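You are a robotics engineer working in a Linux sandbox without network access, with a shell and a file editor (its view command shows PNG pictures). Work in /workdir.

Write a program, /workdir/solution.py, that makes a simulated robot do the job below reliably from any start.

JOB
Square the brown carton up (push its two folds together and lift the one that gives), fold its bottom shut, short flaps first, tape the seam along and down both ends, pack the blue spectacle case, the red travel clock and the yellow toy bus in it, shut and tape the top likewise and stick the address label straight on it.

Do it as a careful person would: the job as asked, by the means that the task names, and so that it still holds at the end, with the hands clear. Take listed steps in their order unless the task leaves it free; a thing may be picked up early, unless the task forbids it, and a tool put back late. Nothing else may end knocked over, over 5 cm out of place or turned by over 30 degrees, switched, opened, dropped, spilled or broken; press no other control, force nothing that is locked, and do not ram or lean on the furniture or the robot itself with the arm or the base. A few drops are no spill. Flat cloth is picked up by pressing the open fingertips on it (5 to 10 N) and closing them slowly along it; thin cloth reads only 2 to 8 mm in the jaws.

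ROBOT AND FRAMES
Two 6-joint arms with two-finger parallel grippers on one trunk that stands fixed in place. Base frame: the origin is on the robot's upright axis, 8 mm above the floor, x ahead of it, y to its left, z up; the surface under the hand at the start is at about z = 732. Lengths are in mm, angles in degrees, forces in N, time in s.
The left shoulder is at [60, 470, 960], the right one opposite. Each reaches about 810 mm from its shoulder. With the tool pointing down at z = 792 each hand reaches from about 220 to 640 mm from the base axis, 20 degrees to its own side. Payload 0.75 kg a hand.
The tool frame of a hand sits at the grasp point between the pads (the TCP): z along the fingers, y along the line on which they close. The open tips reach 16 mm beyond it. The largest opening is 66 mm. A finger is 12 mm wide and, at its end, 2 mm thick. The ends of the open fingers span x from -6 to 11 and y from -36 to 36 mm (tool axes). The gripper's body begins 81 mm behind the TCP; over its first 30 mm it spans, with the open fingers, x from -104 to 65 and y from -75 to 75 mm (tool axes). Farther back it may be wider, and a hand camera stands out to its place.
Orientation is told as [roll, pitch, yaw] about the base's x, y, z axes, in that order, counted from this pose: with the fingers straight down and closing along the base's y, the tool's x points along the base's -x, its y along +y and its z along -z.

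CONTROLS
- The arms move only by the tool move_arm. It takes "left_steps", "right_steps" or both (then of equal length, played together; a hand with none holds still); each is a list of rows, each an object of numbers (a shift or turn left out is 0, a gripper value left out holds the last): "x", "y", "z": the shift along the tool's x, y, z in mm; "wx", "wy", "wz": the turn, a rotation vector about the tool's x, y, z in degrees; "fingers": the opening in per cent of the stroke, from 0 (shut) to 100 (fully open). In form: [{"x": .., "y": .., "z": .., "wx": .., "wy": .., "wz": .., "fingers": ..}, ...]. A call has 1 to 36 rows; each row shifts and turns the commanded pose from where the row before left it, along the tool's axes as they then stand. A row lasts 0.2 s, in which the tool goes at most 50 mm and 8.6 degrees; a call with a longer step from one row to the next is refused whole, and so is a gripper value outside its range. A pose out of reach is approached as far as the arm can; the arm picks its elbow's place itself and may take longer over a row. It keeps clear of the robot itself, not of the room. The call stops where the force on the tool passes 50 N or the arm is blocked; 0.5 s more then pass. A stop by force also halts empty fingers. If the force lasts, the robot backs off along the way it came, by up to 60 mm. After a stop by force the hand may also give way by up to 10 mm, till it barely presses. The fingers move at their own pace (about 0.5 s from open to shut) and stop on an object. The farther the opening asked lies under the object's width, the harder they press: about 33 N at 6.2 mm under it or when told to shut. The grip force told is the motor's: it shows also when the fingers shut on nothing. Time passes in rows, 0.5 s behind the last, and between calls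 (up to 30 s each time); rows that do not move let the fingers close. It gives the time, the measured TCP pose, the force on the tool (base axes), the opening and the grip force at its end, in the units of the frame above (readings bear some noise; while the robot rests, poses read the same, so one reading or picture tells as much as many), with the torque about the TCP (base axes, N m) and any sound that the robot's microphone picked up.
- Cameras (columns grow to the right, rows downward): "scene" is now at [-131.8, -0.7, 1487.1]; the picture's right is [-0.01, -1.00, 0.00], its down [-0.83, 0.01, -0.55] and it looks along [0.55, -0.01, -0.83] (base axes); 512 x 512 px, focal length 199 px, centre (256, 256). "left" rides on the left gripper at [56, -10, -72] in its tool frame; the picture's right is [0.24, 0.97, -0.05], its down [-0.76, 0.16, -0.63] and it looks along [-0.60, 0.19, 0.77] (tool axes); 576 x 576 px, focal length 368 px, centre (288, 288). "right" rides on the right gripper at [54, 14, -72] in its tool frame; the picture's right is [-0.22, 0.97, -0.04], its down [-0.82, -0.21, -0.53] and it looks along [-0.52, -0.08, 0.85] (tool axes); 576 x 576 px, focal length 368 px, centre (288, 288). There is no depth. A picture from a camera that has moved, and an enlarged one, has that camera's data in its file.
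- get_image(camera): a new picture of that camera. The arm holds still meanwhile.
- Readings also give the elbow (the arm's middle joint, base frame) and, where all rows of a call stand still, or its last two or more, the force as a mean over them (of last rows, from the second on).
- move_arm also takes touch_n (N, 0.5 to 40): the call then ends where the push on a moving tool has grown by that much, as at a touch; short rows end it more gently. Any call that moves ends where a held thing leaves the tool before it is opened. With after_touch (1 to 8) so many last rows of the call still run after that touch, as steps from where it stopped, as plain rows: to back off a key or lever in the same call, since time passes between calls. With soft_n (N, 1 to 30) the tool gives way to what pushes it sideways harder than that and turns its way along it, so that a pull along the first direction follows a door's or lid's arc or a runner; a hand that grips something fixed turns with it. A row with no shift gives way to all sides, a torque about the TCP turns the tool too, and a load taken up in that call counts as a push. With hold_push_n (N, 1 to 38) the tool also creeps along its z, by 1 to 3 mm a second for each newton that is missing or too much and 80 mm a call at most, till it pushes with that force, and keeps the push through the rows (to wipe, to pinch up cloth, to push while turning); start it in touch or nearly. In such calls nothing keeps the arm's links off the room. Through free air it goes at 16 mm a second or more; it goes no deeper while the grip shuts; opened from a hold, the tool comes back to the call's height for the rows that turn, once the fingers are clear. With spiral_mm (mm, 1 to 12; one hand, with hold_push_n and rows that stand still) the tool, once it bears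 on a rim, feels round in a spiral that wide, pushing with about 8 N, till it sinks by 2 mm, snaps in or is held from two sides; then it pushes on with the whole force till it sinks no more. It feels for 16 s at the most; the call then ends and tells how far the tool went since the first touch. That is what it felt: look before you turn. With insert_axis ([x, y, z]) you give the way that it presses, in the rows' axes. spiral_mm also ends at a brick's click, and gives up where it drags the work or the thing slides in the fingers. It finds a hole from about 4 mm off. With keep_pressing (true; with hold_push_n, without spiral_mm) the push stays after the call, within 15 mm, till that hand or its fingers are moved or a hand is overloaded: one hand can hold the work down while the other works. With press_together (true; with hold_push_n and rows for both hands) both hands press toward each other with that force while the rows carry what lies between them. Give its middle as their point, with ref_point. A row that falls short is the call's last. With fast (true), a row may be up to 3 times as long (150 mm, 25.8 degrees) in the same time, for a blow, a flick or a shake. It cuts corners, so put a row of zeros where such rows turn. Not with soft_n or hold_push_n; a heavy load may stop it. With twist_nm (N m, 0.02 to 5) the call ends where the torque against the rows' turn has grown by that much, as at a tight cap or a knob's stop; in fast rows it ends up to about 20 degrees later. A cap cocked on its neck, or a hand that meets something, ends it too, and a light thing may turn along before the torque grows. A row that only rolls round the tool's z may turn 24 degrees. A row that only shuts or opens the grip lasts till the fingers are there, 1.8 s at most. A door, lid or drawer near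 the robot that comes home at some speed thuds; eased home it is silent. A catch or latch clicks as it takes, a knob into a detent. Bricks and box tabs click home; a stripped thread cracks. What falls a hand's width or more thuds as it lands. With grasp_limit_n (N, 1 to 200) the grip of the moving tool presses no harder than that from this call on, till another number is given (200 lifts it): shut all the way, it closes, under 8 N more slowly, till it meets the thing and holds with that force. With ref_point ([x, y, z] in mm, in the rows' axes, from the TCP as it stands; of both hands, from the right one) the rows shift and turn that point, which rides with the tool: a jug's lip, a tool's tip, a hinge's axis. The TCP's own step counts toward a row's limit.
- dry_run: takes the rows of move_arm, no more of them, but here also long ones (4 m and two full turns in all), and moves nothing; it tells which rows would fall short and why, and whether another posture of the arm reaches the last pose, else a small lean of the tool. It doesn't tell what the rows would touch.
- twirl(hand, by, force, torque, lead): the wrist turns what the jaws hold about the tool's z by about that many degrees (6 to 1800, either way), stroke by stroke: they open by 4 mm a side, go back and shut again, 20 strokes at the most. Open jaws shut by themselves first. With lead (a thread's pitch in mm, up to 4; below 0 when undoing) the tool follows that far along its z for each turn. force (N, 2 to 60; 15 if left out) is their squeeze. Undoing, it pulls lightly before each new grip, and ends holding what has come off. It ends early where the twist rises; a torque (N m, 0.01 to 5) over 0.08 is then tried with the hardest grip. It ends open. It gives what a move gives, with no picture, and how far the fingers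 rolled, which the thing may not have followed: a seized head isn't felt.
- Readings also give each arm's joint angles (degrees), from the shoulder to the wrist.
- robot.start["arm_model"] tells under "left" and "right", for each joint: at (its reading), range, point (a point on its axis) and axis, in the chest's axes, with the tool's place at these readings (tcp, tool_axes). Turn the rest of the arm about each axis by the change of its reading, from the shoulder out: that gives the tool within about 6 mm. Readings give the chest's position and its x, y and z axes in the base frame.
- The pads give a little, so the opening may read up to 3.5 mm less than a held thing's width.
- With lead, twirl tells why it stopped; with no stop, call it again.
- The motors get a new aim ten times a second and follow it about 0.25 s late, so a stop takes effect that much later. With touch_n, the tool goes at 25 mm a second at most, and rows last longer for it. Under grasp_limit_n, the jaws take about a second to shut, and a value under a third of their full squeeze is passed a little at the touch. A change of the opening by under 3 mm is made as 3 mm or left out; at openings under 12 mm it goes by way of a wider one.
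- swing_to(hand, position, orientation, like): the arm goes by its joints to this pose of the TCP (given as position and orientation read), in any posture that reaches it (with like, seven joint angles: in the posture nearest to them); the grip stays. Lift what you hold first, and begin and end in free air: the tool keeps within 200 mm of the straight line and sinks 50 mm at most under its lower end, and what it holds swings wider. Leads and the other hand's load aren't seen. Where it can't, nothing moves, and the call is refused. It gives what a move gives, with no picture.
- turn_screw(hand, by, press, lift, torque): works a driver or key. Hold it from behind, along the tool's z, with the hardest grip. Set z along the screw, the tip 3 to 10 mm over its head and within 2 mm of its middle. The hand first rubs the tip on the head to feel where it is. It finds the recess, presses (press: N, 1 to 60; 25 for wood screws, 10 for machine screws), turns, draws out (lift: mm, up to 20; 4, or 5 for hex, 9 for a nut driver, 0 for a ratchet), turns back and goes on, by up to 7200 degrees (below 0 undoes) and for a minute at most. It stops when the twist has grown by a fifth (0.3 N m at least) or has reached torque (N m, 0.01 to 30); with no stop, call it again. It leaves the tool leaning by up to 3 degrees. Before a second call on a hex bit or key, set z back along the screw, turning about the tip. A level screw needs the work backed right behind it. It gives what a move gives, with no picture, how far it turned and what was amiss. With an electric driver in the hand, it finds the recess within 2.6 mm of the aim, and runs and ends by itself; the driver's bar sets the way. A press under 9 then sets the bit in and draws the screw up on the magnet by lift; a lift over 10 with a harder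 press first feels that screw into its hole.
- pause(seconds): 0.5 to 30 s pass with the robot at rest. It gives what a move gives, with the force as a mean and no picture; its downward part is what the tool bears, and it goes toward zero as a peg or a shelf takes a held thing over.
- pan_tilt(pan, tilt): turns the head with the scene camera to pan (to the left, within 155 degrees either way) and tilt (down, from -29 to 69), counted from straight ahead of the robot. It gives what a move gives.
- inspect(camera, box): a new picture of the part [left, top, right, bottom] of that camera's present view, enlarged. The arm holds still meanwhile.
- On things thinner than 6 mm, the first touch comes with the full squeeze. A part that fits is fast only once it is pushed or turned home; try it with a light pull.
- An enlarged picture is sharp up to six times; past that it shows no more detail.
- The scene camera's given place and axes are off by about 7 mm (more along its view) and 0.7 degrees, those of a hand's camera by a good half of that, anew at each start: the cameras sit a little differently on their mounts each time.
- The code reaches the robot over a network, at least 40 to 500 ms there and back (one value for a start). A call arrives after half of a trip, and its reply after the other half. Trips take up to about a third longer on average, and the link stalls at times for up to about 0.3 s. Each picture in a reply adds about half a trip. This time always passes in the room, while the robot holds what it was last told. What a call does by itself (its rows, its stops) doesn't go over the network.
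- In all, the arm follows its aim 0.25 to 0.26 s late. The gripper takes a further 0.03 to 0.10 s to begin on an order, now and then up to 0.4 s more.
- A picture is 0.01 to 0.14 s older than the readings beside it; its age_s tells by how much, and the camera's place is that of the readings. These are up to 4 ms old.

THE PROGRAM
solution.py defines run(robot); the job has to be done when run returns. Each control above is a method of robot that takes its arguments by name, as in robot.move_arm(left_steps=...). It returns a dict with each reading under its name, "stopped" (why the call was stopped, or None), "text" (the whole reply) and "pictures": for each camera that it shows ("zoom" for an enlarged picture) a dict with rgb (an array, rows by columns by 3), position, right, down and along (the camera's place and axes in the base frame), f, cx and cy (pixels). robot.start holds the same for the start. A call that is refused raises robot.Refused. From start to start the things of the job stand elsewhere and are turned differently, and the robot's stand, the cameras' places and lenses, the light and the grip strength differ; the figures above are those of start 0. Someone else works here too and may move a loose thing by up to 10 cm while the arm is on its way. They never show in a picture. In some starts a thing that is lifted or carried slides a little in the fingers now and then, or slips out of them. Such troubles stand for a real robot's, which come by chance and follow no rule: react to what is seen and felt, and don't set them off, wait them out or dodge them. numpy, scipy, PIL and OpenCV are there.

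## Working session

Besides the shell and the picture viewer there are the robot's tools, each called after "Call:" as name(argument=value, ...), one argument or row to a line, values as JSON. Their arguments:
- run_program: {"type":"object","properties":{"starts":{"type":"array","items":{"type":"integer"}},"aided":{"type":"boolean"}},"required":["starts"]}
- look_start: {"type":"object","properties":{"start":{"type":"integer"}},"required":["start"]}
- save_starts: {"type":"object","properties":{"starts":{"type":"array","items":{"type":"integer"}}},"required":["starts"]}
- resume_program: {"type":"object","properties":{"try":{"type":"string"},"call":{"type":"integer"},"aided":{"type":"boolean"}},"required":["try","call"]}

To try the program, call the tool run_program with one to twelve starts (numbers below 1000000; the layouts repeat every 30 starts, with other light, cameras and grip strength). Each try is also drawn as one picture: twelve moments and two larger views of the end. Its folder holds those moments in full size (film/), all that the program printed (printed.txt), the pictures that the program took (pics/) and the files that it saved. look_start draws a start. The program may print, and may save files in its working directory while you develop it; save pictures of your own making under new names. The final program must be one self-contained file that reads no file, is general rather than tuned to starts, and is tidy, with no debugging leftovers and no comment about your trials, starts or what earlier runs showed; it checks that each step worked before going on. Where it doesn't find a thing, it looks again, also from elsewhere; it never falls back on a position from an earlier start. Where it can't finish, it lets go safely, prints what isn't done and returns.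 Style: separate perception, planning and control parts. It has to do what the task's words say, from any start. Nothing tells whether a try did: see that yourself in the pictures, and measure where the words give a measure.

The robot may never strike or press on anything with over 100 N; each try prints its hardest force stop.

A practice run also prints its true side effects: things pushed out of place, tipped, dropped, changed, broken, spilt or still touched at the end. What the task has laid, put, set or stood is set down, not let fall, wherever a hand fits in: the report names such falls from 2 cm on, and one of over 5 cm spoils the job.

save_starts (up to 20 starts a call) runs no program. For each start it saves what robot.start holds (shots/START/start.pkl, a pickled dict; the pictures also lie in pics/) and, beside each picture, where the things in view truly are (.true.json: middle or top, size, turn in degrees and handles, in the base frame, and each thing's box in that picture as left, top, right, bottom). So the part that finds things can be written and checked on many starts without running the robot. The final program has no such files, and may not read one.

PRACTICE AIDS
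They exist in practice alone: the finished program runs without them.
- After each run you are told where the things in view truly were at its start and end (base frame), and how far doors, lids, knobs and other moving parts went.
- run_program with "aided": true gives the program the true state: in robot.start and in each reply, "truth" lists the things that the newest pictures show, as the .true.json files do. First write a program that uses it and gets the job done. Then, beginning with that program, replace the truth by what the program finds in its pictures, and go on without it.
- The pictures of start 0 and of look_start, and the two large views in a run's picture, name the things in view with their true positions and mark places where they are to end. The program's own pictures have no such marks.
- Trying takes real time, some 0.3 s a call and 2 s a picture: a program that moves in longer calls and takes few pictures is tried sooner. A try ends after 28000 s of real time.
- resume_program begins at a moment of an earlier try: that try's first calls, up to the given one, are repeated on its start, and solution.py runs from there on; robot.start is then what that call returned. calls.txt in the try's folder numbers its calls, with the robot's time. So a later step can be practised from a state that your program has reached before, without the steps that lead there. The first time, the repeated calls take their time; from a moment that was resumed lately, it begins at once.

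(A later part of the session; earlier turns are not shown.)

```bash
cd /workdir && ls runs/07[1-6]*/*.fit | wc -l; ls runs/071*/*.fit | cut -d/ -f2 | uniq -c; cd dev && (OMP_NUM_THREADS=1 timeout 1500 python3 carttest.py standing '071*/*' > ../tmp/cart_standing.txt 2>&1 &) ; cd .. && cat src/h_plan.py src/i_plan_steps.py
```

```text
118
     18 071_start0
     44 071_start12
     17 071_start22
     23 071_start3
     16 071_start6
# ======================================================================================
# Planning: room for an arm
# ======================================================================================

def around(*ranges):
    """All combinations of some values, each range given with its best value first; the best come first."""
    ranks = grid(*[np.arange(len(values)) for values in ranges])
    order = np.argsort(((ranks / np.maximum(ranks.max(0), 2)) ** 2).sum(1), kind='stable')
    return [tuple(values[k] for values, k in zip(ranges, rank)) for rank in ranks[order]]


def either_way(reach, step):
    return sorted(steps(reach, step), key=abs)


class Choice(namedtuple('Choice', 'option slack')):
    """An option with its slack: 1 or more is ample, at 0 or less it will not do and the choice is false."""

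    def __bool__(self):
        return bool(self.slack > 0)

    @property
    def needed(self):
        """The option, where the job cannot go on without one."""
        if not self:
            raise Trouble('there is no room for the hands')
        return self.option


def best_of(options, slack):
    """The first option with ample slack. The more fair ones have been seen, the less will do."""
    best, fair = Choice(None, 0.0), 0
    for option in options:
        choice = Choice(option, slack(option))
        best = max(best, choice, key=lambda each: each.slack)
        if best.slack * (1 + fair / 4) >= 1:
            break
        fair += bool(choice)
    return best


def least(slacks):
    """Make one slack of those that a generator yields, ending at the first that will not do."""
    def slack(option):
        lowest = 1.0
        for value in slacks(option):
            lowest = min(lowest, float(value))
            if lowest <= 0:
                break
        return lowest
    return slack


class Room:
    """What one arm, with its hand and its load, has to keep clear of."""

    def __init__(self, side, boxes, width=WIDEST, load=NO_LOAD):
        self.arm, self.blocks = Kinematics(side), Blocks(boxes)
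        self.hand = np.vstack([hand_points(round(width))] + [edge_points(box.corners(), 35) for box in load.boxes])

    def gaps(self, q):
        tool, joints, _ = self.arm.chain(q)
        ends = link_box(joints[2], joints[3], 32).corners()
        forearm = np.linspace(ends[::2], ends[1::2], 8).reshape(-1, 3)
        return self.blocks.gaps(np.vstack([tool.at(self.hand), forearm]))

    def slack(self, way, gap=12.0):
        """1 or more where a way is well within reach and clear by the gap, 0 or less where it is not at all."""
        angles = [self.arm.inverse(goal.pose) for goal in as_goals(way)]
        slack = min(map(self.arm.margin, angles)) / 12
        if slack <= 0 or np.abs(np.diff(angles, axis=0)).max(initial=0) > 170:
            return 0.0
        return min(slack, min(self.gaps(q).min() for q in angles) / gap)

    def choose(self, options, gap=12.0):
        """The best of some ways."""
        return best_of(options, lambda way: self.slack(way, gap))

    def _raised(self, q, shift):
        raised = self.arm.inverse(self.arm.forward(q).shifted(shift), q)
        raised[2] = max(raised[2], CRANK + 20)
        return raised if self.arm.margin(raised) > 0 and np.abs(raised - q).max() < 60 else vec(*raised[:3], *q[3:])

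    def _detours(self, start, goal):
        yield []
        for lift in (50, 100, 170, 250):
            first, last = self._raised(start, lift * UP), self._raised(goal, lift * UP)
            yield from ([last], [first], [first, last])
        chance = np.random.default_rng(0)
        for _ in range(150):
            first, middle, last = (self._raised(q, chance.uniform((-spread, -spread, 0), (spread, spread, 2 * spread)))
                                   for q, spread in ((start, 60), ((start + goal) / 2, 170), (goal, 60)))
            yield [first, middle, last]

    def _spaced(self, corners):
        path = []
        for a, b in zip(corners, corners[1:]):
            poses = [self.arm.forward(q) for q in np.linspace(a, b, 5)]
            rows = max(np.max(np.divide(p.gap(n), (32, 6.4))) for p, n in zip(poses, poses[1:])) * 4
            path += list(np.linspace(a, b, int(max(rows, np.abs(b - a).max() / 12)) + 2)[1:])
        return path

    def route(self, start, pose):
        """Poses that lead from some joint angles to a pose, giving all things a berth."""
        goal = self.arm.inverse(pose)
        ends = [(self.arm.forward(q).p, self.gaps(q)) for q in (start, goal)]

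        def is_clear(q, slope, berth):
            here = self.arm.forward(q).p
            needed = np.min([gaps - 5 + slope * norm(here - end) for end, gaps in ends], 0)
            return (self.gaps(q) >= np.minimum(needed, berth)).all()

        for care in ((0.25, 30), (0, 30), (0, 14), (0, 3)):
            for detour in self._detours(start, goal):
                path = self._spaced([start, *detour, goal])
                if all(is_clear(q, *care) for q in path):
                    return [self.arm.forward(q) for q in path]
        raise Trouble(f'there is no free way for the {self.arm.side} hand')


def raised(side, pose, height):
    """A pose with the fingertips straight above another's, and the hand leaning as far as its reach asks."""
    arm, tip = Kinematics(side), pose.at(TIP) + height * UP
    outward = rot_z(heading(tip - arm.shoulder))
    poses = [tip_pose(tip, outward @ rot_y(-lean) @ outward.T @ pose.R) for lean in range(0, 25, 3)]
    return best_of(poses, lambda each: arm.margin(arm.inverse(each)) / 6).option or poses[0]


def choose_ways(ways, boxes, width=WIDEST):
    """For each hand the best of the ways that ways(side) yields."""
    chosen, slack = {}, 1.0
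    for side in SIDES:
        choice = Room(side, boxes, width).choose(ways(side))
        if not choice:
            return choice
        chosen[side], slack = choice.option, min(slack, choice.slack)
    return Choice(chosen, slack)


# ======================================================================================
# Planning: where the hands go in each step
# ======================================================================================

PARKED = {'left': tip_pose((250, 440, 1030), tool_axes(0, 10)),
          'right': tip_pose((270, -530, 1110), tool_axes(-15, 30))}
# Fingertips (x, y, z, facing, lean, roll) of the left and the right hand as they are shown to the camera.
SHOWN = [((400, 120, 880, 120, 20, 120), (360, -180, 880, 90, 20, 130)),
         ((330, 90, 880, 180, 20, 170), (320, -370, 880, 90, 20, 140)),
         ((300, -80, 880, -90, 40, -130), (300, -480, 880, 60, 40, 130)),
         ((250, 50, 1000, -150, 60, -170), (320, -200, 1000, 120, 20, 150)),
         ((390, 140, 880, -120, 40, -150), (250, -80, 1000, 90, 60, 140)),
         ((240, 190, 1000, -90, 20, -130), (350, -90, 880, 90, 40, 130)),
         ((300, 250, 880, -90, 40, -140), (260, -130, 1000, -120, 20, -120)),
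         ((300, -60, 880, -90, 40, -130), (310, -510, 880, -120, 0, -70))]


def choose_place(scene, options, slacks):
    """The first good place for the carton, and the items that have to be put aside for it.

    slacks(place, boxes) yields what has to hold. The first option is where the carton is, for which less will do."""
    def best(places, but):
        slack = least(functools.partial(slacks, boxes=scene.boxes(but)))
        return best_of(places, lambda place: slack(place) / (0.35 if place is options[0] else 0.8))

    free = best(options, ITEMS)
    if not free:
        raise Trouble('there is no room to work on the table')
    as_it_is = best(options, ())
    if as_it_is.slack >= min(free.slack, 0.8):
        return as_it_is.option, []
    return free.option, [kind for kind in ITEMS if best([free.option], set(ITEMS) - {kind}).slack < min(free.slack, 1)]


def from_above(pose):
    return [pose.shifted(65 * UP), pose]


def plan_touch(scene, side, near):
    """A pose with the shut fingers on a free spot of the table."""
    places = scene.places(near, 200, 25)
    places = places[scene.edge_distance(places) > 50]
    room = Room(side, scene.boxes() + [scene.carton.box], 0)
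    return room.choose(([tip_pose(place, tool_axes(-45 * SIDES[side], 5))]
                        for place in sorted(places, key=lambda place: norm(place[:2] - near))), 35)


def plan_peek(scene, side, spot):
    """A pose from which a hand's camera sees a spot on the table that is hidden from the head's."""
    room = Room(side, scene.boxes() + [scene.carton.box, scene.top(-60)])
    axes = (tool_axes(-SIDES[side] * facing, lean) for facing, lean in around((105, 135, 75, 45), (-10, 5, -25)))
    return room.choose(([Pose(spot - each @ IN_SIGHT, each)] for each in axes), 30)


class FoldGrip(namedtuple('FoldGrip', 'side lean roll rise', defaults=[0.0])):
    """The upper edges of the fingertips, set into one of the lying carton's two folds or a little higher."""

    def edge(self, tool):
        return tool.at((8.2 if self.roll else -1.7, 0, TIP[2]))

    def pose(self, carton, back=0.0, up=0.0):
        """The tool's pose at the fold, or back and up from it; never lower than with the fingertips on the table."""
        sign = SIDES[self.side]
        spot = carton.tube.at(-sign * (LENGTH * EX + WIDTH * carton.across) / 2) + carton.base.R @ (-sign * back, 0, up)
        spot[2] = max(spot[2], carton.base.p[2] + 10 * sin(self.lean)) + self.rise
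        axes = tool_axes(carton.base.yaw + 90 - 90 * sign, self.lean, self.roll)
        return Pose(spot - self.edge(Pose(np.zeros(3), axes)), axes)


FOLD_GRIPS = {'left': [FoldGrip('left', lean, 0) for lean in (27, 25, 30)],
              'right': [FoldGrip('right', 20, 180), FoldGrip('right', 28, 0), FoldGrip('right', 15, 180)]}
FOLD_WIDTHS = {'left': 14, 'right': 44}
BACKSTOP = FoldGrip('left', 40, 0, 6)
HALF_OPEN, PAST_SQUARE, OVERBENT = 60.0, 91.0, 135.0


def plan_opening(carton, boxes):
    """How each hand takes its fold of the lying carton."""
    shapes = [carton._replace(corner=corner) for corner in (carton.corner, 35, HALF_OPEN)]
    grips, slack = {}, 1.0
    for side, options in FOLD_GRIPS.items():
        room = Room(side, boxes, FOLD_WIDTHS[side])
        choice = best_of(options, lambda grip: room.slack([grip.pose(carton, 10), *map(grip.pose, shapes)]))
        if not choice:
            return choice
        grips[side], slack = choice.option, min(slack, choice.slack)
    return Choice(grips, min(slack, Blocks([ROBOT_PLATE]).gaps(shapes[1].outline()).min() / 20 - 0.4))


@functools.lru_cache(maxsize=None)
def sites(table):
    """Places for the standing carton within reach of both hands, the best first."""
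    near = around(either_way(75, 15), either_way(80, 20), either_way(15, 5))
    far = around(either_way(80, 20), (0, -110, 110, -140, 150, 190, 230), (0, -15, -30, -45))
    return [upright(395 + x, y - 90, table, yaw - 44) for x, y, yaw in near + far]


def plan_lift_by_flap(carton, site, boxes):
    """Poses in which the right hand nears the lying carton's upper flap, pinches it, lifts it and stands it up."""
    def way(turn, tilt, roll):
        def pinch(shape, tilt=0):
            hinge = shape.hinge(BACK)
            return tip_pose(hinge.at((0, -2 - tilt / 4, 26)), hinge.R @ rot_x(tilt) @ tool_axes(0, 0, roll) @ rot_y(turn))

        grasp, down = pinch(carton, tilt), pinch(carton._replace(base=site, lying=False))
        return [grasp.shifted(carton.tube.R @ (0, 0, 60)), grasp, pinch(carton, 10).shifted(130 * UP),
                down.shifted(36 * UP), down]

    return Room('right', boxes, 50).choose(way(*values) for values in around(either_way(45, 15), (25, 35), (0, 180)))


def plan_bending_place(scene, carton, right, boxes):
    """The carton moved to where there is room to bend it past square and to pick it up."""
    rooms = {side: Room(side, boxes, FOLD_WIDTHS[side]) for side in SIDES}
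    site = upright(385, -125, scene.table, -42)

    def slacks(moved):
        shapes = [moved._replace(corner=corner) for corner in (HALF_OPEN, PAST_SQUARE, OVERBENT)]
        yield rooms['left'].slack([BACKSTOP.pose(moved)])
        yield scene.edge_distance(moved.middle) / 50 - 1.2
        yield rooms['left'].blocks.gaps(np.vstack([shape.outline() for shape in shapes])).min() / 12
        yield rooms['right'].slack([right.pose(shape) for shape in shapes])
        yield plan_lift_by_flap(shapes[1], site, boxes).slack

    return best_of((carton._replace(base=carton.base @ upright(x, y, 0, turn)) for x, y, turn in
                    around((0, 30, 60, 90), either_way(25, 25), either_way(12, 12))), least(slacks))


def plan_flat_place(scene):
    """Where the flat carton can be opened, as near as may be to where it lies."""
    carton, start = scene.carton, dragged_at(scene.carton)
    points = start.local(carton.outline())

    def slacks(moved, boxes):
        blocks = Blocks(boxes)
        yield Kinematics('left').margin(Kinematics('left').inverse(FOLD_GRIPS['left'][-1].pose(moved))) / 12
        yield scene.edge_distance(moved.base.at([(0, 0, 0), (LENGTH + WIDTH, 0, 0)])).min() / 40 - 1.5
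        needed = np.minimum(blocks.gaps(start.at(points)) - 3, 7)
        yield all((blocks.gaps(start.toward(dragged_at(moved), share).at(points)) >= needed - brushing).all()
                  for share, brushing in ((1, 0), (0.5, 10), (0.75, 10), (0.25, 10)))
        opening = plan_opening(moved, boxes)
        yield opening.slack - 0.1
        yield plan_bending_place(scene, moved, opening.option['right'], boxes).slack

    options = [carton._replace(base=upright(x, y, scene.table, yaw))
               for x, y, yaw in grid(range(300, 460, 20), range(-180, 130, 20), range(-110, -45, 10))]
    options.sort(key=lambda moved: np.dot(start.gap(dragged_at(moved)), (1, 3)))
    return choose_place(scene, [carton] + options, slacks)


def dragged_at(carton, side='right'):
    return carton.base @ upright(30 if side == 'left' else LENGTH - 15, 0, 9, 0)


def plan_drag(side, start, end, boxes):
    """Poses for a hand that comes down on something, slides it from frame to frame under its fingertips and rises."""
    radial = heading((start.p + end.p) / 2 - Kinematics(side).shoulder)
    spots = [start.p + 30 * UP, *np.linspace(start.p, end.p, 4), end.p + 25 * UP]
    return Room(side, boxes, 0).choose([tip_pose(spot, tool_axes(radial - SIDES[side] * turn, lean, roll)) for spot in spots]
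                                       for lean, turn, roll in around((20, 30, 10, 40, 50), (30, 0, -30), (0, 60, -60)))


def item_grasp(thing, lean, cant=0.0):
    """The tool's pose, in an item's frame, that takes it across its width."""
    axes = rot_x(cant) @ tool_axes(0, lean)
    height = max({CASE: 11.0, BUS: 20.0, CLOCK: 6.0}[thing.kind], 3 + 35 * abs(sin(cant)) + 5 * abs(sin(lean)))
    return tip_pose(height * UP + 9 * axes[:, 2] * (1, 1, 0), axes)


def plan_item_grasp(scene, thing):
    """Any grasp, in the item's frame, with which the left hand can pick it up."""
    room = Room('left', scene.boxes(but=[thing.kind]) + [scene.carton.box, scene.top(12)])
    grasps = (thing.pose.inverse() @ alike.pose @ item_grasp(thing, *tilt)
              for tilt in around(either_way(40, 10), either_way(10, 10)) for alike in thing.turns())
    return best_of(grasps, lambda grasp: room.slack(from_above(thing.pose @ grasp), 6))


def resting_slacks(scene, thing, gap):
    """What has to hold for a thing to lie on the table, apart from the rest and in view."""
    blocks, points = Blocks(scene.boxes(but=[thing.key]) + [scene.carton.box]), thing.outline()
    yield scene.edge_distance(points).min() / 30 - 0.5
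    yield blocks.gaps(points).min() / gap - 0.8
    yield blocks.hide(EYE, points).mean() < 0.2


def plan_aside(scene, thing):
    """A grasp for the left hand, and a free place for the item well away from the work."""
    grasp = plan_item_grasp(scene, thing)
    if not grasp:
        return grasp
    room = Room('left', scene.boxes(but=[thing.kind]) + [scene.carton.box, scene.top(12)])

    def slacks(moved):
        yield from resting_slacks(scene, moved, 25)
        yield room.slack(from_above(moved.pose @ grasp.option))
        yield max(room.slack(from_above(alike.pose @ item_grasp(thing, 25))) for alike in moved.turns())

    places = sorted(scene.places((380, 300), 200, 25), key=lambda place: norm(place[:2] - (360, 330)))
    moved = best_of((thing._replace(pose=upright(*place, thing.pose.yaw + turn))
                     for place in places for turn in either_way(60, 30)), least(slacks))
    return moved and Choice((grasp.option, moved.option.pose), min(grasp.slack, moved.slack))


def plan_pull(scene, thing, side='left', graspable=None):
    """Where a thing that cannot be picked up is to be slid, and a hand's poses for that."""
    boxes, part = scene.boxes(but=[thing.key]) + [scene.carton.box], thing.boxes()[0]
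    blocks, points = Blocks(boxes), thing.outline()
    top = part.pose @ upright(*(part.low + part.high)[:2] / 2, part.high[2], 0)
    needed = np.minimum(blocks.gaps(points) - 2, 10)

    def slacks(shift):
        yield from resting_slacks(scene, thing._replace(pose=thing.pose.shifted(shift)), 15)
        yield all((blocks.gaps(points + share * shift) >= needed).all() for share in (0.2, 0.4, 0.6, 0.8))
        yield plan_drag(side, top, top.shifted(shift), boxes).slack
        short = thing._replace(pose=thing.pose.shifted(shift - 12 * unit(shift)))
        yield graspable(short) if graspable else plan_item_grasp(scene, short).slack

    shift = best_of((rot_z(way) @ EX * far for far in (60, 100, 140, 190) for way in range(0, 360, 20)), least(slacks))
    return shift and shift._replace(option=(thing._replace(pose=thing.pose.shifted(shift.option)),
                                            plan_drag(side, top, top.shifted(shift.option), boxes).option))
```

```bash
cd /workdir && cat src/m_control.py src/n_hands.py
```

```text
# ======================================================================================
# Control
# ======================================================================================

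class Arm(Kinematics):
    """What is known of one arm: its readings, where it is meant to be, and the command that holds it there."""

    def __init__(self, side, calibration, reply):
        super().__init__(side)
        self.calibration, self.load = calibration, NO_LOAD
        self.read(reply)
        self.forget_command()
        self.opening = self.width

    def read(self, reply):
        turn = Rotation.from_euler('xyz', reply[self.side + '_orientation'], degrees=True).as_matrix()
        reading = Pose(vec(*reply[self.side + '_position']), turn @ TOOL_DOWN)
        self.q_read = self.inverse(reading, np.delete(reply[self.side + '_joint angles'], 2))
        self.width = reply[self.side + '_gripper_width']
        self.force = vec(*reply[self.side + '_force'])

    def forget_command(self):
        """After a stop the command is only roughly known, till the next swing sets it anew."""
        self.command, self.sure = self.forward(self.q_read), False
        self.q_aim, self.moving, self.push = self.q_read, np.zeros(6), NO_PUSH

    @property
    def zeros(self):
        return self.calibration.joints(self.side)

    @property
    def q(self):
        return self.q_read + self.zeros

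    @property
    def pose(self):
        return self.forward(self.q)

    @property
    def tip(self):
        return self.pose.at(TIP)

    @property
    def aim(self):
        return self.forward(self.q_aim + self.zeros)

    @property
    def shortfall(self):
        """The way from the fingertips to where they are meant to be."""
        return self.aim.at(TIP) - self.tip

    def solids(self):
        return hand_solids(self.pose, self.width) + [link.corners() for link in self.links(self.q)]

    def boxes(self):
        return hand_boxes(self.pose) + self.links(self.q) + self.load.placed(self.pose)

    def command_for(self, pose, push, moving):
        q = self.inverse(pose, self.q_aim) - self.zeros
        return self.forward(q + self.lead(q, moving, push, self.load))

    def next_row(self, pose, width, push):
        q = self.inverse(pose, self.q_aim) - self.zeros
        self.moving = np.clip(self.moving + (q - self.q_aim) / 0.15, -1, 1)
        command = self.command_for(pose, push, self.moving)
        step = self.command.inverse() @ command
        shift, turn = step.p, to_rotvec(step.R)
        shift, turn = shift / max(1.0, norm(shift) / 49), turn / max(1.0, norm(turn) / 8.4)
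        self.command, self.q_aim, self.push = self.command @ Pose(shift, from_rotvec(turn)), q, push
        row = dict(zip(('x', 'y', 'z', 'wx', 'wy', 'wz'), np.round((*shift, *turn), 4).tolist()))
        if width is not None:
            self.opening, row['fingers'] = width, float(np.clip(100 * width / WIDEST, 0, 100))
        return row


class Rig:
    """The robot's controls, with the sag and the friction of the soft joints allowed for."""

    def __init__(self, robot):
        self.robot = robot
        self.calibration = Calibration()
        self.arms = {side: Arm(side, self.calibration, robot.start) for side in SIDES}
        self.wide_view = None
        self.heard = []

    def _take(self, reply):
        for arm in self.arms.values():
            arm.read(reply)
        self.heard += re.findall(r'\w+', ' '.join(re.findall(r'heard: (.*)', reply['text'])))
        return reply

    def _rows(self, goals, step, turn):
        """Rows that take the hands through their goals side by side."""
        rows = {side: [] for side in goals}
        for index in range(max(map(len, goals.values()))):
            legs, count = [], 1
            for side, own in goals.items():
                arm, goal = self.arms[side], own[min(index, len(own) - 1)]
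                end = goal._replace(pose=goal.pose or arm.aim)
                legs.append((arm, Goal(arm.aim, arm.opening, arm.push), end))
                distance, angle = arm.command.gap(arm.command_for(end.pose, end.push, arm.moving))
                count = max(count, int(np.ceil(max(distance / step, angle / turn))))
            for share in np.arange(1, count + 1) / count:
                for arm, start, end in legs:
                    rows[arm.side].append(arm.next_row(*start.toward(end, share)))
        return rows

    def move(self, step=36.0, turn=7.0, rest=0, **orders):
        """Lead one hand or both (left=..., right=...) through poses or goals; False if that was stopped.

        Other orders are passed on to the robot."""
        goals = {side: as_goals(orders.pop(side)) for side in SIDES if side in orders}
        rows = {side: own + [{'x': 0.0}] * rest for side, own in self._rows(goals, step, turn).items()}
        for first in range(0, len(next(iter(rows.values()))), 36):
            part = {side + '_steps': own[first:first + 36] for side, own in rows.items()}
            reply = self._take(self.robot.move_arm(**part, **orders))
            if reply['stopped']:
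                for side in SIDES if 'measured one' in reply['stopped'] else goals:
                    self.arms[side].forget_command()
                return False
            for side in goals:
                self.arms[side].sure &= side + ' hand out of reach' not in reply['text'] and 'hold_push_n' not in orders
        return True

    def grip(self, **widths):
        """Set the jaws of one hand or both, with the arms at rest."""
        return self.move(rest=2, **{side: Goal(None, width, self.arms[side].push) for side, width in widths.items()})

    def swing(self, side, pose):
        """Go to a pose in free air by the robot's own means, which also sets the command anew."""
        arm = self.arms[side]
        q = arm.inverse(pose) - arm.zeros
        moving = np.clip(q - arm.q_read, -1, 1)
        command = arm.forward(q + arm.lead(q, moving, NO_PUSH, arm.load))
        orientation = Rotation.from_matrix(command.R @ TOOL_DOWN).as_euler('xyz', degrees=True)
        try:
            reply = self._take(self.robot.swing_to(hand=side, position=command.p.tolist(),
                                                   orientation=orientation.tolist(), like=np.insert(q, 2, 0).tolist()))
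        except self.robot.Refused:
            return False
        arm.forget_command()
        if not reply['stopped']:
            arm.command, arm.sure, arm.q_aim, arm.moving = command, True, q, moving
        return arm.sure

    def turn_head(self, pan, tilt):
        self._take(self.robot.pan_tilt(pan=pan, tilt=tilt))
        self._take(self.robot.pause(seconds=0.5))
        self.wide_view = Picture.from_reply(self.robot.get_image(camera='scene')['pictures']['scene'])

    def raw_view(self, point, reach):
        """An enlarged picture of what lies within some mm of a point, with the camera as it is told."""
        size = self.wide_view.rgb.shape[0]
        half = int(np.clip(reach * self.wide_view.scale(point), 30, size / 2))
        left, top = np.clip(self.wide_view.project(point).astype(int) - half, 0, size - 2 * half).tolist()
        reply = self.robot.inspect(camera='scene', box=[left, top, left + 2 * half, top + 2 * half])
        return Picture.from_reply(reply['pictures']['zoom'])

    def view(self, point, reach):
        """The same with the calibrated camera, and the mask of what the robot itself hides."""
        picture = self.raw_view(point, reach).corrected(self.calibration.camera)
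        solids = [solid for arm in self.arms.values() for solid in arm.solids()]
        picture.hidden = picture.cover(solids + TRUNK_SOLIDS, 1 + 4 * picture.scale(point))
        return picture

    def hand_view(self, side):
        """A picture from a hand's camera, likewise."""
        arm, picture = self.arms[side], Picture.from_reply(self.robot.get_image(camera=side)['pictures'][side])
        picture.camera = arm.pose @ arm.forward(arm.q_read).inverse() @ picture.camera
        picture.hidden = picture.cover(hand_solids(arm.pose, arm.width)[:2] + TRUNK_SOLIDS, 15)
        return picture


def persistent(step):
    """Make a step begin anew after a mishap, a few times over."""
    @functools.wraps(step)
    def attempts(worker, *arguments):
        for tries_left in range(11, -1, -1):
            try:
                return step(worker, *arguments)
            except Mishap as mishap:
                if not tries_left:
                    raise Trouble(str(mishap)) from None
                print(f'Once more, since {mishap}.')
                worker.back_off()
    return attempts


class Worker:
    """The skills that the steps of the job share: going about safely, and looking again."""

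    HEAD = (-15, 53)

    def __init__(self, robot):
        self.rig = Rig(robot)
        self.arms = self.rig.arms
        self.scene = Scene(self.rig.calibration, self.rig.view)
        self.held, self.stood_back = {}, False

    def gap_to_other(self, side, pose, width):
        arm = self.arms[side]
        room = Room(side, self.arms[OTHER[side]].boxes(), arm.width if width is None else width, arm.load)
        return room.gaps(arm.inverse(pose)).min()

    def travel(self, side, pose, width=None):
        """Take a hand through free air to a pose."""
        arm, scene = self.arms[side], self.scene
        if self.gap_to_other(side, pose, width) < 5 and not self.arms[OTHER[side]].push.any():
            self.park(OTHER[side])
        for _ in range(3):
            boxes = scene.boxes() + [scene.top()] + self.arms[OTHER[side]].boxes()
            boxes += [] if Carton in scene.taken else [scene.carton.box]
            path = Room(side, boxes, max(arm.width, width or 0), arm.load).route(arm.q, pose)
            arrived = self.rig.move(**{side: [Goal(step, width) for step in path]})
            self.check_hold(side)
            if arrived and (arm.sure or self.rig.swing(side, pose)):
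                return
        raise Trouble(f'the {side} hand does not get to its place')

    def travel_both(self, goals):
        for side in sorted(goals, key=lambda side: -self.gap_to_other(side, *goals[side][:2])):
            self.travel(side, *goals[side][:2])

    def shift(self, shifts, width=None, **options):
        """Move hands straight by so much from where they are meant to be."""
        return self.rig.move(**options, **{side: Goal(self.arms[side].aim.shifted(shift), width)
                                           for side, shift in shifts.items()})

    def set_down(self, side, pose, slide):
        """Lower a load till the table takes it over; it may have slid in the jaws by up to so many mm."""
        arm = self.arms[side]
        for height in np.arange(slide, -5, -5):
            if not self.rig.move(step=6, **{side: pose.shifted(height * UP)}) or arm.shortfall[2] < -3:
                break

    def withdraw(self, side, height):
        self.rig.move(step=15, **{side: raised(side, self.arms[side].aim, height)})

    def back_off(self):
        """Raise the hands that are at the carton."""
        box = self.scene.carton.box
        for side, arm in reversed(self.arms.items()):
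            lowest = arm.pose.at(arm.load.contact)
            if box.distance(lowest) < 25:
                self.rig.move(step=10, **{side: Goal()})
                self.withdraw(side, box.corners()[:, 2].max() + 40 - lowest[2])

    def park(self, *sides):
        for side in sides:
            if self.arms[side].pose.gap(PARKED[side])[0] > 20:
                self.travel(side, PARKED[side])

    def from_elsewhere(self, look, free_hands=()):
        """Repeat a look till it finds something: with the hands out of the way, then with the head turned."""
        found = look()
        self.stood_back = not found
        if not found:
            self.park(*free_hands)
            found = look()
        if not found:
            for pan in (14, -14):
                self.rig.turn_head(self.HEAD[0] + pan, self.HEAD[1])
                found = found or look()
            self.rig.turn_head(*self.HEAD)
        return found

    def peek_for(self, side, kind):
        """Look for a thing with a hand's camera: where it was, and along the robot's own front."""
        scene = self.scene
        spots = [thing.middle for thing in scene.lying([kind])]
        for spot in spots + [vec(210, SIDES[side] * y, scene.table) for y in (350, 150, -50)]:
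            plan = plan_peek(scene, side, spot)
            if plan:
                self.travel(side, plan.option[0], WIDEST)
                if scene.find_in(self.rig.hand_view(side), kind, spot, 160):
                    return scene.things[kind]
        raise Trouble(f'the {kind.name} is nowhere to be seen')

    def find(self, kind):
        side = 'right' if kind is GUN else 'left'
        self.park(side)
        thing = self.from_elsewhere(lambda: self.scene.look_for(kind), SIDES)
        return thing or self.peek_for(side, kind)

    def find_carton(self, guess, free_hands=SIDES, **latitude):
        self.scene.carton = guess
        carton = self.from_elsewhere(lambda: self.scene.look_at_carton(guess, **latitude), free_hands)
        if not carton:
            raise Trouble('the carton is not to be seen in the shape that it should have')
        return carton

    def check_unmoved(self, seen, planned):
        """Make sure that the last look left both a thing and the hands where they were expected."""
        moved, turned = seen.gap(planned)
        if moved > 10 or turned > 8 or self.stood_back:
            raise Mishap('a thing is not where it was')

    def survey(self):
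        if not self.from_elsewhere(lambda: self.scene.survey() is None):
            raise Trouble(f'the {self.scene.survey() or "table"} is nowhere to be seen')
        for kind in ITEMS:
            if kind not in self.scene.things:
                self.peek_for('left', kind)

    def drag(self, ways, force=5):
        """Slide something over the table under the shut fingers. The robot keeps the push even, or they would wedge."""
        self.travel_both({side: Goal(way[0], 0) for side, way in ways.items()})
        self.rig.move(step=8, **{side: [way[1], Goal(way[1], None, -3 * UP)] for side, way in ways.items()})
        self.rig.move(step=6, rest=2, hold_push_n=force,
                      **{side: Goal(end, None, 0.8 * force * (end.p - start.p) / max(start.gap(end)[0], 20) - 3 * UP)
                         for side, (_, start, *_, end, _) in ways.items()})
        self.rig.move(step=10, **{side: way[-2:] for side, way in ways.items()})

    def grasp(self, side, what, load, width):
        """Shut the jaws on a thing of about some width."""
        self.rig.grip(**{side: 0})
        self.held[side] = what, width
        self.scene.taken.add(what)
        self.check_hold(side)
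        self.arms[side].load = load

    def check_hold(self, side):
        if side in self.held:
            arm, (what, width) = self.arms[side], self.held[side]
            if not 0.7 * width - 1.5 < arm.width < 1.15 * width + 2:
                self.scene.suppose_under(what, arm.pose.at(arm.load.centre))
                self.release(side, WIDEST)
                raise Mishap(f'the {side} hand has missed or lost what it was to hold')

    def release(self, side, width):
        self.arms[side].load = NO_LOAD
        self.scene.taken.discard(self.held.pop(side)[0])
        self.rig.move(rest=1, **{side: Goal()})
        self.rig.grip(**{side: width})

    def straddle(self, side, kind, pose, width):
        """Bring the open fingers down on either side of a thing."""
        self.travel(side, from_above(pose)[0], width)
        if self.scene.is_gone(kind):
            raise Mishap(f'the {kind.name} is not where it was')
        if not self.rig.move(step=8, touch_n=15, **{side: pose}) or self.arms[side].shortfall[2] < -6:
            self.withdraw(side, 80)
            raise Mishap(f'a finger came down on the {kind.name}')

    def pick_up(self, thing, grasp):
        """Take an item in the left hand."""
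        self.scene.things[thing.kind] = thing
        pose = thing.pose @ grasp
        self.straddle('left', thing.kind, pose, WIDEST)
        self.grasp('left', thing.kind, Load.held_by(pose, [thing.box], ITEM_WEIGHT), thing.size[1])
        self.shift({'left': 50 * UP}, step=12)
        self.check_hold('left')

    def put_down(self, thing, place, grasp):
        self.travel('left', (place @ grasp).shifted(30 * UP))
        self.set_down('left', place @ grasp, 9)
        self.release('left', WIDEST)
        self.scene.things[thing.kind] = thing._replace(pose=place)
        self.withdraw('left', 60)
        self.find(thing.kind)

    def pull_nearer(self, thing):
        """Slide an item to where it can be picked up, or put aside another one that hinders this."""
        scene, plan = self.scene, plan_pull(self.scene, thing)
        if plan:
            moved, way = plan.option
            self.drag({'left': way})
            scene.things[thing.kind] = moved
            return
        for other in scene.lying(ITEMS):
            if plan_pull(scene.imagined(without=other.kind), thing) and plan_aside(scene, other):
                return self.put_aside(other.kind)
        raise Trouble(f'the {thing.kind.name} is out of reach')

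    @persistent
    def put_aside(self, kind):
        """Bring an item to a free place on the left, within easy reach."""
        thing = self.find(kind)
        plan = plan_aside(self.scene, thing)
        if not plan:
            self.pull_nearer(thing)
            raise Mishap(f'the {kind.name} had to be pulled nearer')
        grasp, place = plan.option
        self.pick_up(thing, grasp)
        self.put_down(thing, place, grasp)

    def clear_site(self, options, slacks):
        """Choose among some places for the carton, and put aside the items that are in the way there."""
        for _ in range(5):
            place, in_the_way = choose_place(self.scene, options, slacks)
            in_the_way += hemmed_in(self.scene, place)
            log('site', f0([*place.base.p[:2], place.base.yaw]), *[k.name.split()[1] for k in in_the_way])
            if not in_the_way:
                return place
            self.put_aside(in_the_way[0])
        raise Trouble('there is no room to work on the table')

    def show_fingers(self):
        """Show the fingertips to the head's camera in several postures."""
        seen = dict.fromkeys(SIDES, 0)
        for pair in SHOWN:
            poses = {side: tip_pose(place[:3], tool_axes(*place[3:])) for side, place in zip(SIDES, pair)}
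            poses = {side: pose for side, pose in poses.items()
                     if Room(side, self.scene.boxes()).gaps(self.arms[side].inverse(pose)).min() > 25}
            if len(poses) < 2 or min(seen.values()) >= 5:
                continue
            self.travel_both({side: Goal(pose, WIDEST) for side, pose in poses.items()})
            left, right = (arm.tip for arm in self.arms.values())
            picture = self.rig.raw_view((left + right) / 2, norm(left - right) / 2 + 100)
            for side, arm in self.arms.items():
                seen[side] += self.rig.calibration.see_fingers(picture, side, arm.q_read, arm.width)
        if min(seen.values()) < 2:
            raise Trouble('the fingertips are not to be seen')
        self.rig.calibration.solve()

    def touch_table(self, side, near):
        arm, plan = self.arms[side], plan_touch(self.scene, side, near)
        if not plan:
            return
        pose, first = plan.option[0], 8 if self.rig.calibration.touches else 28
        self.travel(side, pose.shifted(75 * UP), 0)
        if self.rig.move(step=5, touch_n=15, **{side: pose.shifted(first * UP)}):
            for height in range(first - 4, -60, -4):
                before = arm.tip[2]
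                self.rig.move(**{side: pose.shifted(height * UP)})
                if before - arm.tip[2] < 1.5 and arm.shortfall[2] < -3.5:
                    self.rig.calibration.touch(side, arm.q_read)
                    break
        self.rig.move(**{side: pose.shifted(75 * UP)})

    def get_ready(self):
        """Find the things, and bring camera, arms and table into one frame."""
        for side in SIDES:
            self.rig.swing(side, PARKED[side])
        self.rig.turn_head(*self.HEAD)
        self.survey()
        self.show_fingers()
        for side, places in (('right', ((380, -40), (330, -480))), ('left', ((330, 260), (340, 0)))):
            for near in places:
                self.touch_table(side, near)
            self.park(side)
        if not self.rig.calibration.touches:
            raise Trouble('the table is not to be felt')
        self.survey()
```

```bash
cd /workdir && cat src/p_job.py src/q_job.py src/y_main.py
```

```text
# ======================================================================================
# The job
# ======================================================================================

class Squaring(Worker):
    """Opening the flat carton into a square tube."""

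    undercut = 2.5      # how far under the right fold's crease the fingertips' edges take it

    def find_lying_carton(self):
        """Find the carton, however far it is open."""
        carton = self.find_carton(self.scene.carton, shear=90)
        return self.find_carton(carton._replace(corner=FLAT), shear=0) if FLAT < carton.corner < 7 else carton

    def slide_flat_carton(self, place):
        """With both hands, or a part of the way with the right hand where the left cannot reach."""
        carton, boxes = self.scene.carton, self.scene.boxes()
        plans, other_hand = {}, []
        for side in SIDES:
            plans[side] = plan_drag(side, dragged_at(carton, side), dragged_at(place, side), boxes + other_hand)
            other_hand = [box for pose in plans[side].option or [] for box in hand_boxes(pose)]
        if plans['left'].slack < 0.5:
            place = carton._replace(base=carton.base.toward(place.base, 0.7))
            spots = [dragged_at(each, 'left').toward(dragged_at(each), 0.6) for each in (carton, place)]
            plans = {'right': plan_drag('right', *spots, boxes)}
        if not plans['right']:
            raise Trouble('the flat carton is out of reach')
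        self.drag({side: plan.option for side, plan in plans.items()})
        self.scene.carton = place

    def make_room(self):
        """Bring the flat carton to where both hands can open it, with what is in the way put aside."""
        for _ in range(9):
            carton = self.find_lying_carton()
            place, in_the_way = plan_flat_place(self.scene)
            log('room', f0([*(dragged_at(place).p - dragged_at(carton).p)[:2], place.base.yaw - carton.base.yaw]), *[k.name.split()[1] for k in in_the_way])
            if in_the_way:
                self.put_aside(in_the_way[0])
            elif place is not carton:
                self.slide_flat_carton(place)
            else:
                return carton
        raise Trouble('the flat carton does not come to where it can be opened')

    def press_folds(self, grips, carton, corners, force, down=0.0, step=10):
        """Lead the folds through some shapes of the carton while pushing them together.

        Till the carton is half open, the left fingertips also bear on the table."""
        goals = {side: [] for side in grips}
        for corner in corners:
            shape = carton._replace(corner=max(corner, carton.corner))
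            push = force * shape.tube.R @ unit(LENGTH * EX + WIDTH * shape.across)
            pushes = {'left': push * (1, 1, 0) - 8 * UP * (corner < HALF_OPEN), 'right': -push - down * UP}
            for side, grip in grips.items():
                goals[side].append(Goal(grip.pose(shape), None, pushes[side]))
        if not self.rig.move(step=step, rest=1, **goals):
            raise Mishap('the hands were stopped at the folds')

    def take_folds(self, grips, carton):
        """Feel for the table beside both folds, and slide the carton up against the left fingertips."""
        poses = {side: grip.pose(carton, 6, -6) for side, grip in grips.items()}
        self.rig.move(step=6, rest=1, **{side: [pose, Goal(pose, None, -4 * UP)] for side, pose in poses.items()})
        edges = {side: grip.edge(self.arms[side].pose) for side, grip in grips.items()}
        rises = {side: max(edges[side][2] - grip.edge(poses[side])[2], -3) for side, grip in grips.items()}
        if max(rises.values()) > 5:
            raise Mishap('a finger came down on the carton')
        left, right = grips['left']._replace(rise=rises['left']), grips['right']._replace(rise=rises['right'] - self.undercut)
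        slid = carton._replace(base=carton.base @ upright(carton.base.local(edges['left'])[0], 0, 0, 0))
        height = right.pose(slid).p[2]
        for _ in range(3):
            self.rig.move(step=3, right=[right.pose(carton, 6), right.pose(slid, -2)])
            error = self.arms['right'].pose.p[2] - height
            log('height', round(error, 1))
            if abs(error) < 1:
                break
            right = right._replace(rise=right.rise - error)
        grips = {'left': left, 'right': right}
        self.press_folds(grips, slid, [FLAT], 8, step=4)
        return grips, slid

    def open_folds(self, grips, carton):
        """Push the folds together and lift the right one, harder and harder till it gives."""
        opened = carton._replace(corner=max(carton.corner, 42))
        for force in (13, 17, 21):
            self.press_folds(grips, carton, [13], force, step=6)
            self.press_folds(grips, carton, [opened.corner], 9)
            span = norm(np.subtract(*(grip.edge(self.arms[side].pose) for side, grip in grips.items())))
            excess = span - norm(LENGTH * EX + WIDTH * opened.across)
            log('span', force, round(excess, 1))
            if abs(excess) < 14:
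                return
            if excess < 0:
                break
        else:
            self.press_folds(grips, carton, [FLAT], 5)
        self.undercut = np.clip(self.undercut - 1.3 * np.sign(excess), 0, 5)
        ways = {side: self.arms[side].pose.shifted(-SIDES[side] * 6 * carton.base.R[:, 0]) for side in SIDES}
        self.rig.move(step=10, **{side: [pose.shifted(3 * UP), pose.shifted(60 * UP)] for side, pose in ways.items()})
        raise Mishap('the folds do not give' if excess > 0 else 'a fold has slipped off the fingertips')

    def overbend(self, grips, carton):
        """Carry the right fold on, far past square, since the creases spring back."""
        right = {'right': grips['right']}
        backed = {'left': BACKSTOP, **right}
        self.press_folds({'left': BACKSTOP._replace(lean=grips['left'].lean), **right}, carton, [HALF_OPEN], 7)
        carton = plan_bending_place(self.scene, carton, grips['right'], self.scene.boxes()).option or carton
        self.scene.carton = carton._replace(corner=80.0)
        self.press_folds(backed, carton, (HALF_OPEN, 75, PAST_SQUARE), 7, down=2)
        self.press_folds(backed, carton, [PAST_SQUARE], 5, down=14)
        self.rig.move(left=[BACKSTOP.pose(carton, *away) for away in ((5, 20), (20, 100), (110, 140))])
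        self.press_folds(right, carton, (105, 120, OVERBENT), 4, down=12)
        self.rig.move(step=10, right=[grips['right'].pose(carton._replace(corner=corner), 0, up)
                                      for corner, up in ((125, 0), (110, 0), (95, 3), (85, 10), (85, 70))])

    @persistent
    def square_up(self):
        planned = self.make_room()
        grips = plan_opening(planned, self.scene.boxes()).needed
        self.travel_both({side: Goal(grip.pose(planned, 12, 35), FOLD_WIDTHS[side]) for side, grip in grips.items()})
        carton = self.find_carton(planned, shear=0)
        self.check_unmoved(carton.base, planned.base)
        grips, carton = self.take_folds(grips, carton)
        self.open_folds(grips, carton)
        self.overbend(grips, carton)
        if self.find_lying_carton().corner < 70:
            raise Mishap('the carton does not stay square')


class Folding(Squaring):
    """Standing the tube up, and bending its flaps."""

    def look_over(self, guess, **latitude):
        """Find the carton with both hands out of the way."""
        self.scene.carton = guess
        self.park(*SIDES)
        return self.find_carton(guess, **latitude)

    @persistent
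    def stand_up(self):
        """Lift the lying carton by a flap and stand it on its other end."""
        def slacks(site, boxes):
            yield plan_squeeze(site._replace(corner=90.0), boxes, 0 if site.under else 180).slack
            yield from (filling_slacks if site.under else closing_slacks)(scene, site._replace(corner=90.0), boxes)
            yield plan_lift_by_flap(carton, site.base, boxes).slack

        scene, carton = self.scene, self.look_over(self.scene.carton, shear=20, shapes=self.scene.carton.tumbled())
        if not carton.lying:
            return
        site = self.clear_site([carton._replace(base=base, lying=False) for base in sites(scene.table)], slacks)
        near, grasp, lifted, above, down = plan_lift_by_flap(carton, site.base, scene.boxes()).needed
        self.travel('right', near, 50)
        self.check_unmoved(self.find_carton(carton).tube, carton.tube)
        self.rig.move(step=10, right=grasp)
        self.grasp('right', Carton, Load.held_by(down, [site.box], CARTON_WEIGHT), BOARD)
        self.rig.move(step=15, right=lifted)
        self.check_hold('right')
        self.travel('right', above)
        self.set_down('right', down, 21)
        self.release('right', 40)
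        self.withdraw('right', 60)
        if self.look_over(site, shear=20, bend=15, shapes=site.tumbled()).lying:
            raise Mishap('the carton has fallen over')

    def squeeze(self, holds, force=0.0, step=14, **manner):
        goals = {side: [hold.goal(side, force, **manner) for hold in holds] for side in SIDES}
        if not self.rig.move(step=step, turn=5, **goals):
            raise Mishap('the hands were stopped at the carton')

    def carry(self, site):
        """Take the standing carton between both hands and set it down on a site."""
        carton = self.scene.carton
        first, *between, last = plan_carrying(carton, site, self.scene.boxes()).needed
        self.travel_both({side: first.raised(40).goal(side, off=18, spread=False) for side in SIDES})
        self.check_unmoved(self.find_carton(carton, shear=0).base, carton.base)
        for force, off, step in ((0, 18, 14), (0, 0, 6), (SQUEEZE, 0, 5)):
            self.squeeze([first], force, step, off=off, spread=False)
        self.squeeze([first, first.raised(15)], SQUEEZE, step=5)
        self.squeeze(between, SQUEEZE)
        for height in range(15, -12, -5):
            self.squeeze([last.raised(height)], SQUEEZE, step=6)
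            if max(arm.shortfall[2] for arm in self.arms.values()) < -3:
                break
        self.scene.carton = site
        self.squeeze([last.raised(height + 3)], step=6)
        self.squeeze([last, last.raised(60)], off=18)
        self.look_over(site, bend=15, shapes=site.tumbled() if carton.under != site.under else ())

    def bring_to_site(self, options, needs):
        """Have the carton stand at the first of some options at which needs(scene, carton, boxes) are met."""
        def slacks(site, boxes):
            if site is not carton:
                yield plan_squeeze(site, boxes, 0).slack
            yield from needs(self.scene, site, boxes)
            if site is not carton:
                yield 2 * plan_carrying(carton, site, boxes).slack

        carton = self.scene.carton
        site = self.clear_site(options, slacks)
        if site is not carton:
            self.carry(site)

    def settle(self, needs):
        """The carton, after it has been carried elsewhere if some needs are not met where it stands."""
        for _ in range(4):
            carton = self.scene.carton
            if least(functools.partial(needs, self.scene, boxes=self.scene.boxes()))(carton) > 0:
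                return carton
            self.bring_to_site([carton] + [carton._replace(base=base) for base in sites(self.scene.table)], needs)
        raise Trouble('the carton does not come to where it can be worked on')

    def bend_flaps(self, planner, needs, rests, pinches=None):
        """Carry out a stroke of both hands, whose last two goals lead away again; gives the angles of the flaps.

        `rests` tells at what angles it should leave which flaps."""
        carton = self.settle(needs)
        ways = planner(carton, self.scene.boxes()).needed
        self.travel_both({side: way[0] for side, way in ways.items()})
        self.check_unmoved(self.find_carton(carton, shear=0).base, carton.base)
        if self.rig.move(step=9, rest=2, **{side: way[:-2] for side, way in ways.items()}) and pinches:
            self.rig.grip(**pinches)
            self.rig.grip(left=WIDEST, right=WIDEST)
        self.rig.move(step=12, **{side: way[-2:] for side, way in ways.items()})
        flaps = vec(*[rests.get(k, angle) for k, angle in enumerate(carton.flaps)])
        return self.look_over(carton._replace(flaps=flaps, corner=89.0), bend=100).flaps[list(rests)]

    @persistent
    def pinch_short_flaps(self):
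        """Pinch the flaps far past square, so that they stay down; the bottom's not so far that they rise inside."""
        carton = self.scene.carton
        pinches = {side: 14 if carton.under or 45 < carton.flaps[k] < 86 else 19 for side, k in SHORT_FLAPS.items()}
        return self.bend_flaps(plan_short_flaps, closing_slacks, {LEFT: 90, RIGHT: 90}, pinches)

    def fold_short_flaps(self):
        for allowed in (7, 11, 16, 24):
            if np.maximum(90 - self.pinch_short_flaps(), 0).sum() < allowed:
                return
        raise Trouble('the short flaps do not stay down')

    @persistent
    def fold_long_flaps(self):
        if self.bend_flaps(plan_long_flaps, closing_slacks, {FRONT: 48, BACK: 48}).min() < 36:
            raise Mishap('the long flaps do not stay in')

    @persistent
    def spread_flaps(self):
        if self.bend_flaps(plan_spreading, filling_slacks, {FRONT: SPREAD, BACK: SPREAD}).max() > SPREAD + 11:
            raise Mishap('the long flaps do not stay apart')

    @persistent
    def turn_over(self):
        if not self.look_over(self.scene.carton, shapes=self.scene.carton.tumbled()).under:
            self.bring_to_site([Carton.standing(base, 90.0) for base in sites(self.scene.table)], filling_slacks)
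        if not self.scene.carton.under:
            raise Mishap('the carton has not come round')
        if self.scene.carton.lying:
            self.stand_up()


class Job(Labelling):
    """The steps of the job in their order."""

    STEPS = [('get_ready', 'finding the things'),
             ('square_up', 'squaring the carton up'),
             ('stand_up', 'standing it up'),
             ('shut_bottom', 'folding its bottom shut'),
             ('tape_bottom', 'taping the bottom'),
             ('turn_over', 'turning it over'),
             ('spread_flaps', 'spreading its top flaps'),
             ('pack', 'packing the spectacle case, the toy bus and the travel clock'),
             ('shut_top', 'folding the top shut'),
             ('tape_top', 'taping the top'),
             ('stick_label', 'sticking the address label on')]

    def shut_bottom(self):
        self.fold_short_flaps()
        self.fold_long_flaps()

    shut_top = shut_bottom
    tape_top = tape_bottom = Taping.tape_seam

    def lower_loads(self):
        for side in list(self.held):
            arm = self.arms[side]
            self.rig.move(step=5, touch_n=8, **{side: arm.aim.shifted((self.scene.table - arm.tip[2]) * UP)})
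            self.release(side, min(arm.width + 12, WIDEST))
            self.withdraw(side, 80)

    def let_go(self):
        """Put down what the hands hold and take them clear, as far as that can be done."""
        parking = [functools.partial(self.park, side) for side in SIDES]
        for action in [self.back_off, self.put_gun_down, self.lower_loads, self.back_off, *parking]:
            with contextlib.suppress(Trouble, self.rig.robot.Refused):
                action()


def run(robot):
    job = Job(robot)
    for done, (step, _) in enumerate(Job.STEPS):
        try:
            getattr(job, step)()
        except (Trouble, robot.Refused) as trouble:
            if done:
                job.let_go()
            print(f'Stopped, since {trouble}. Not done: ' + '; '.join(text for _, text in Job.STEPS[done:]) + '.')
            return
    print('The parcel is packed, taped and labelled.')
```

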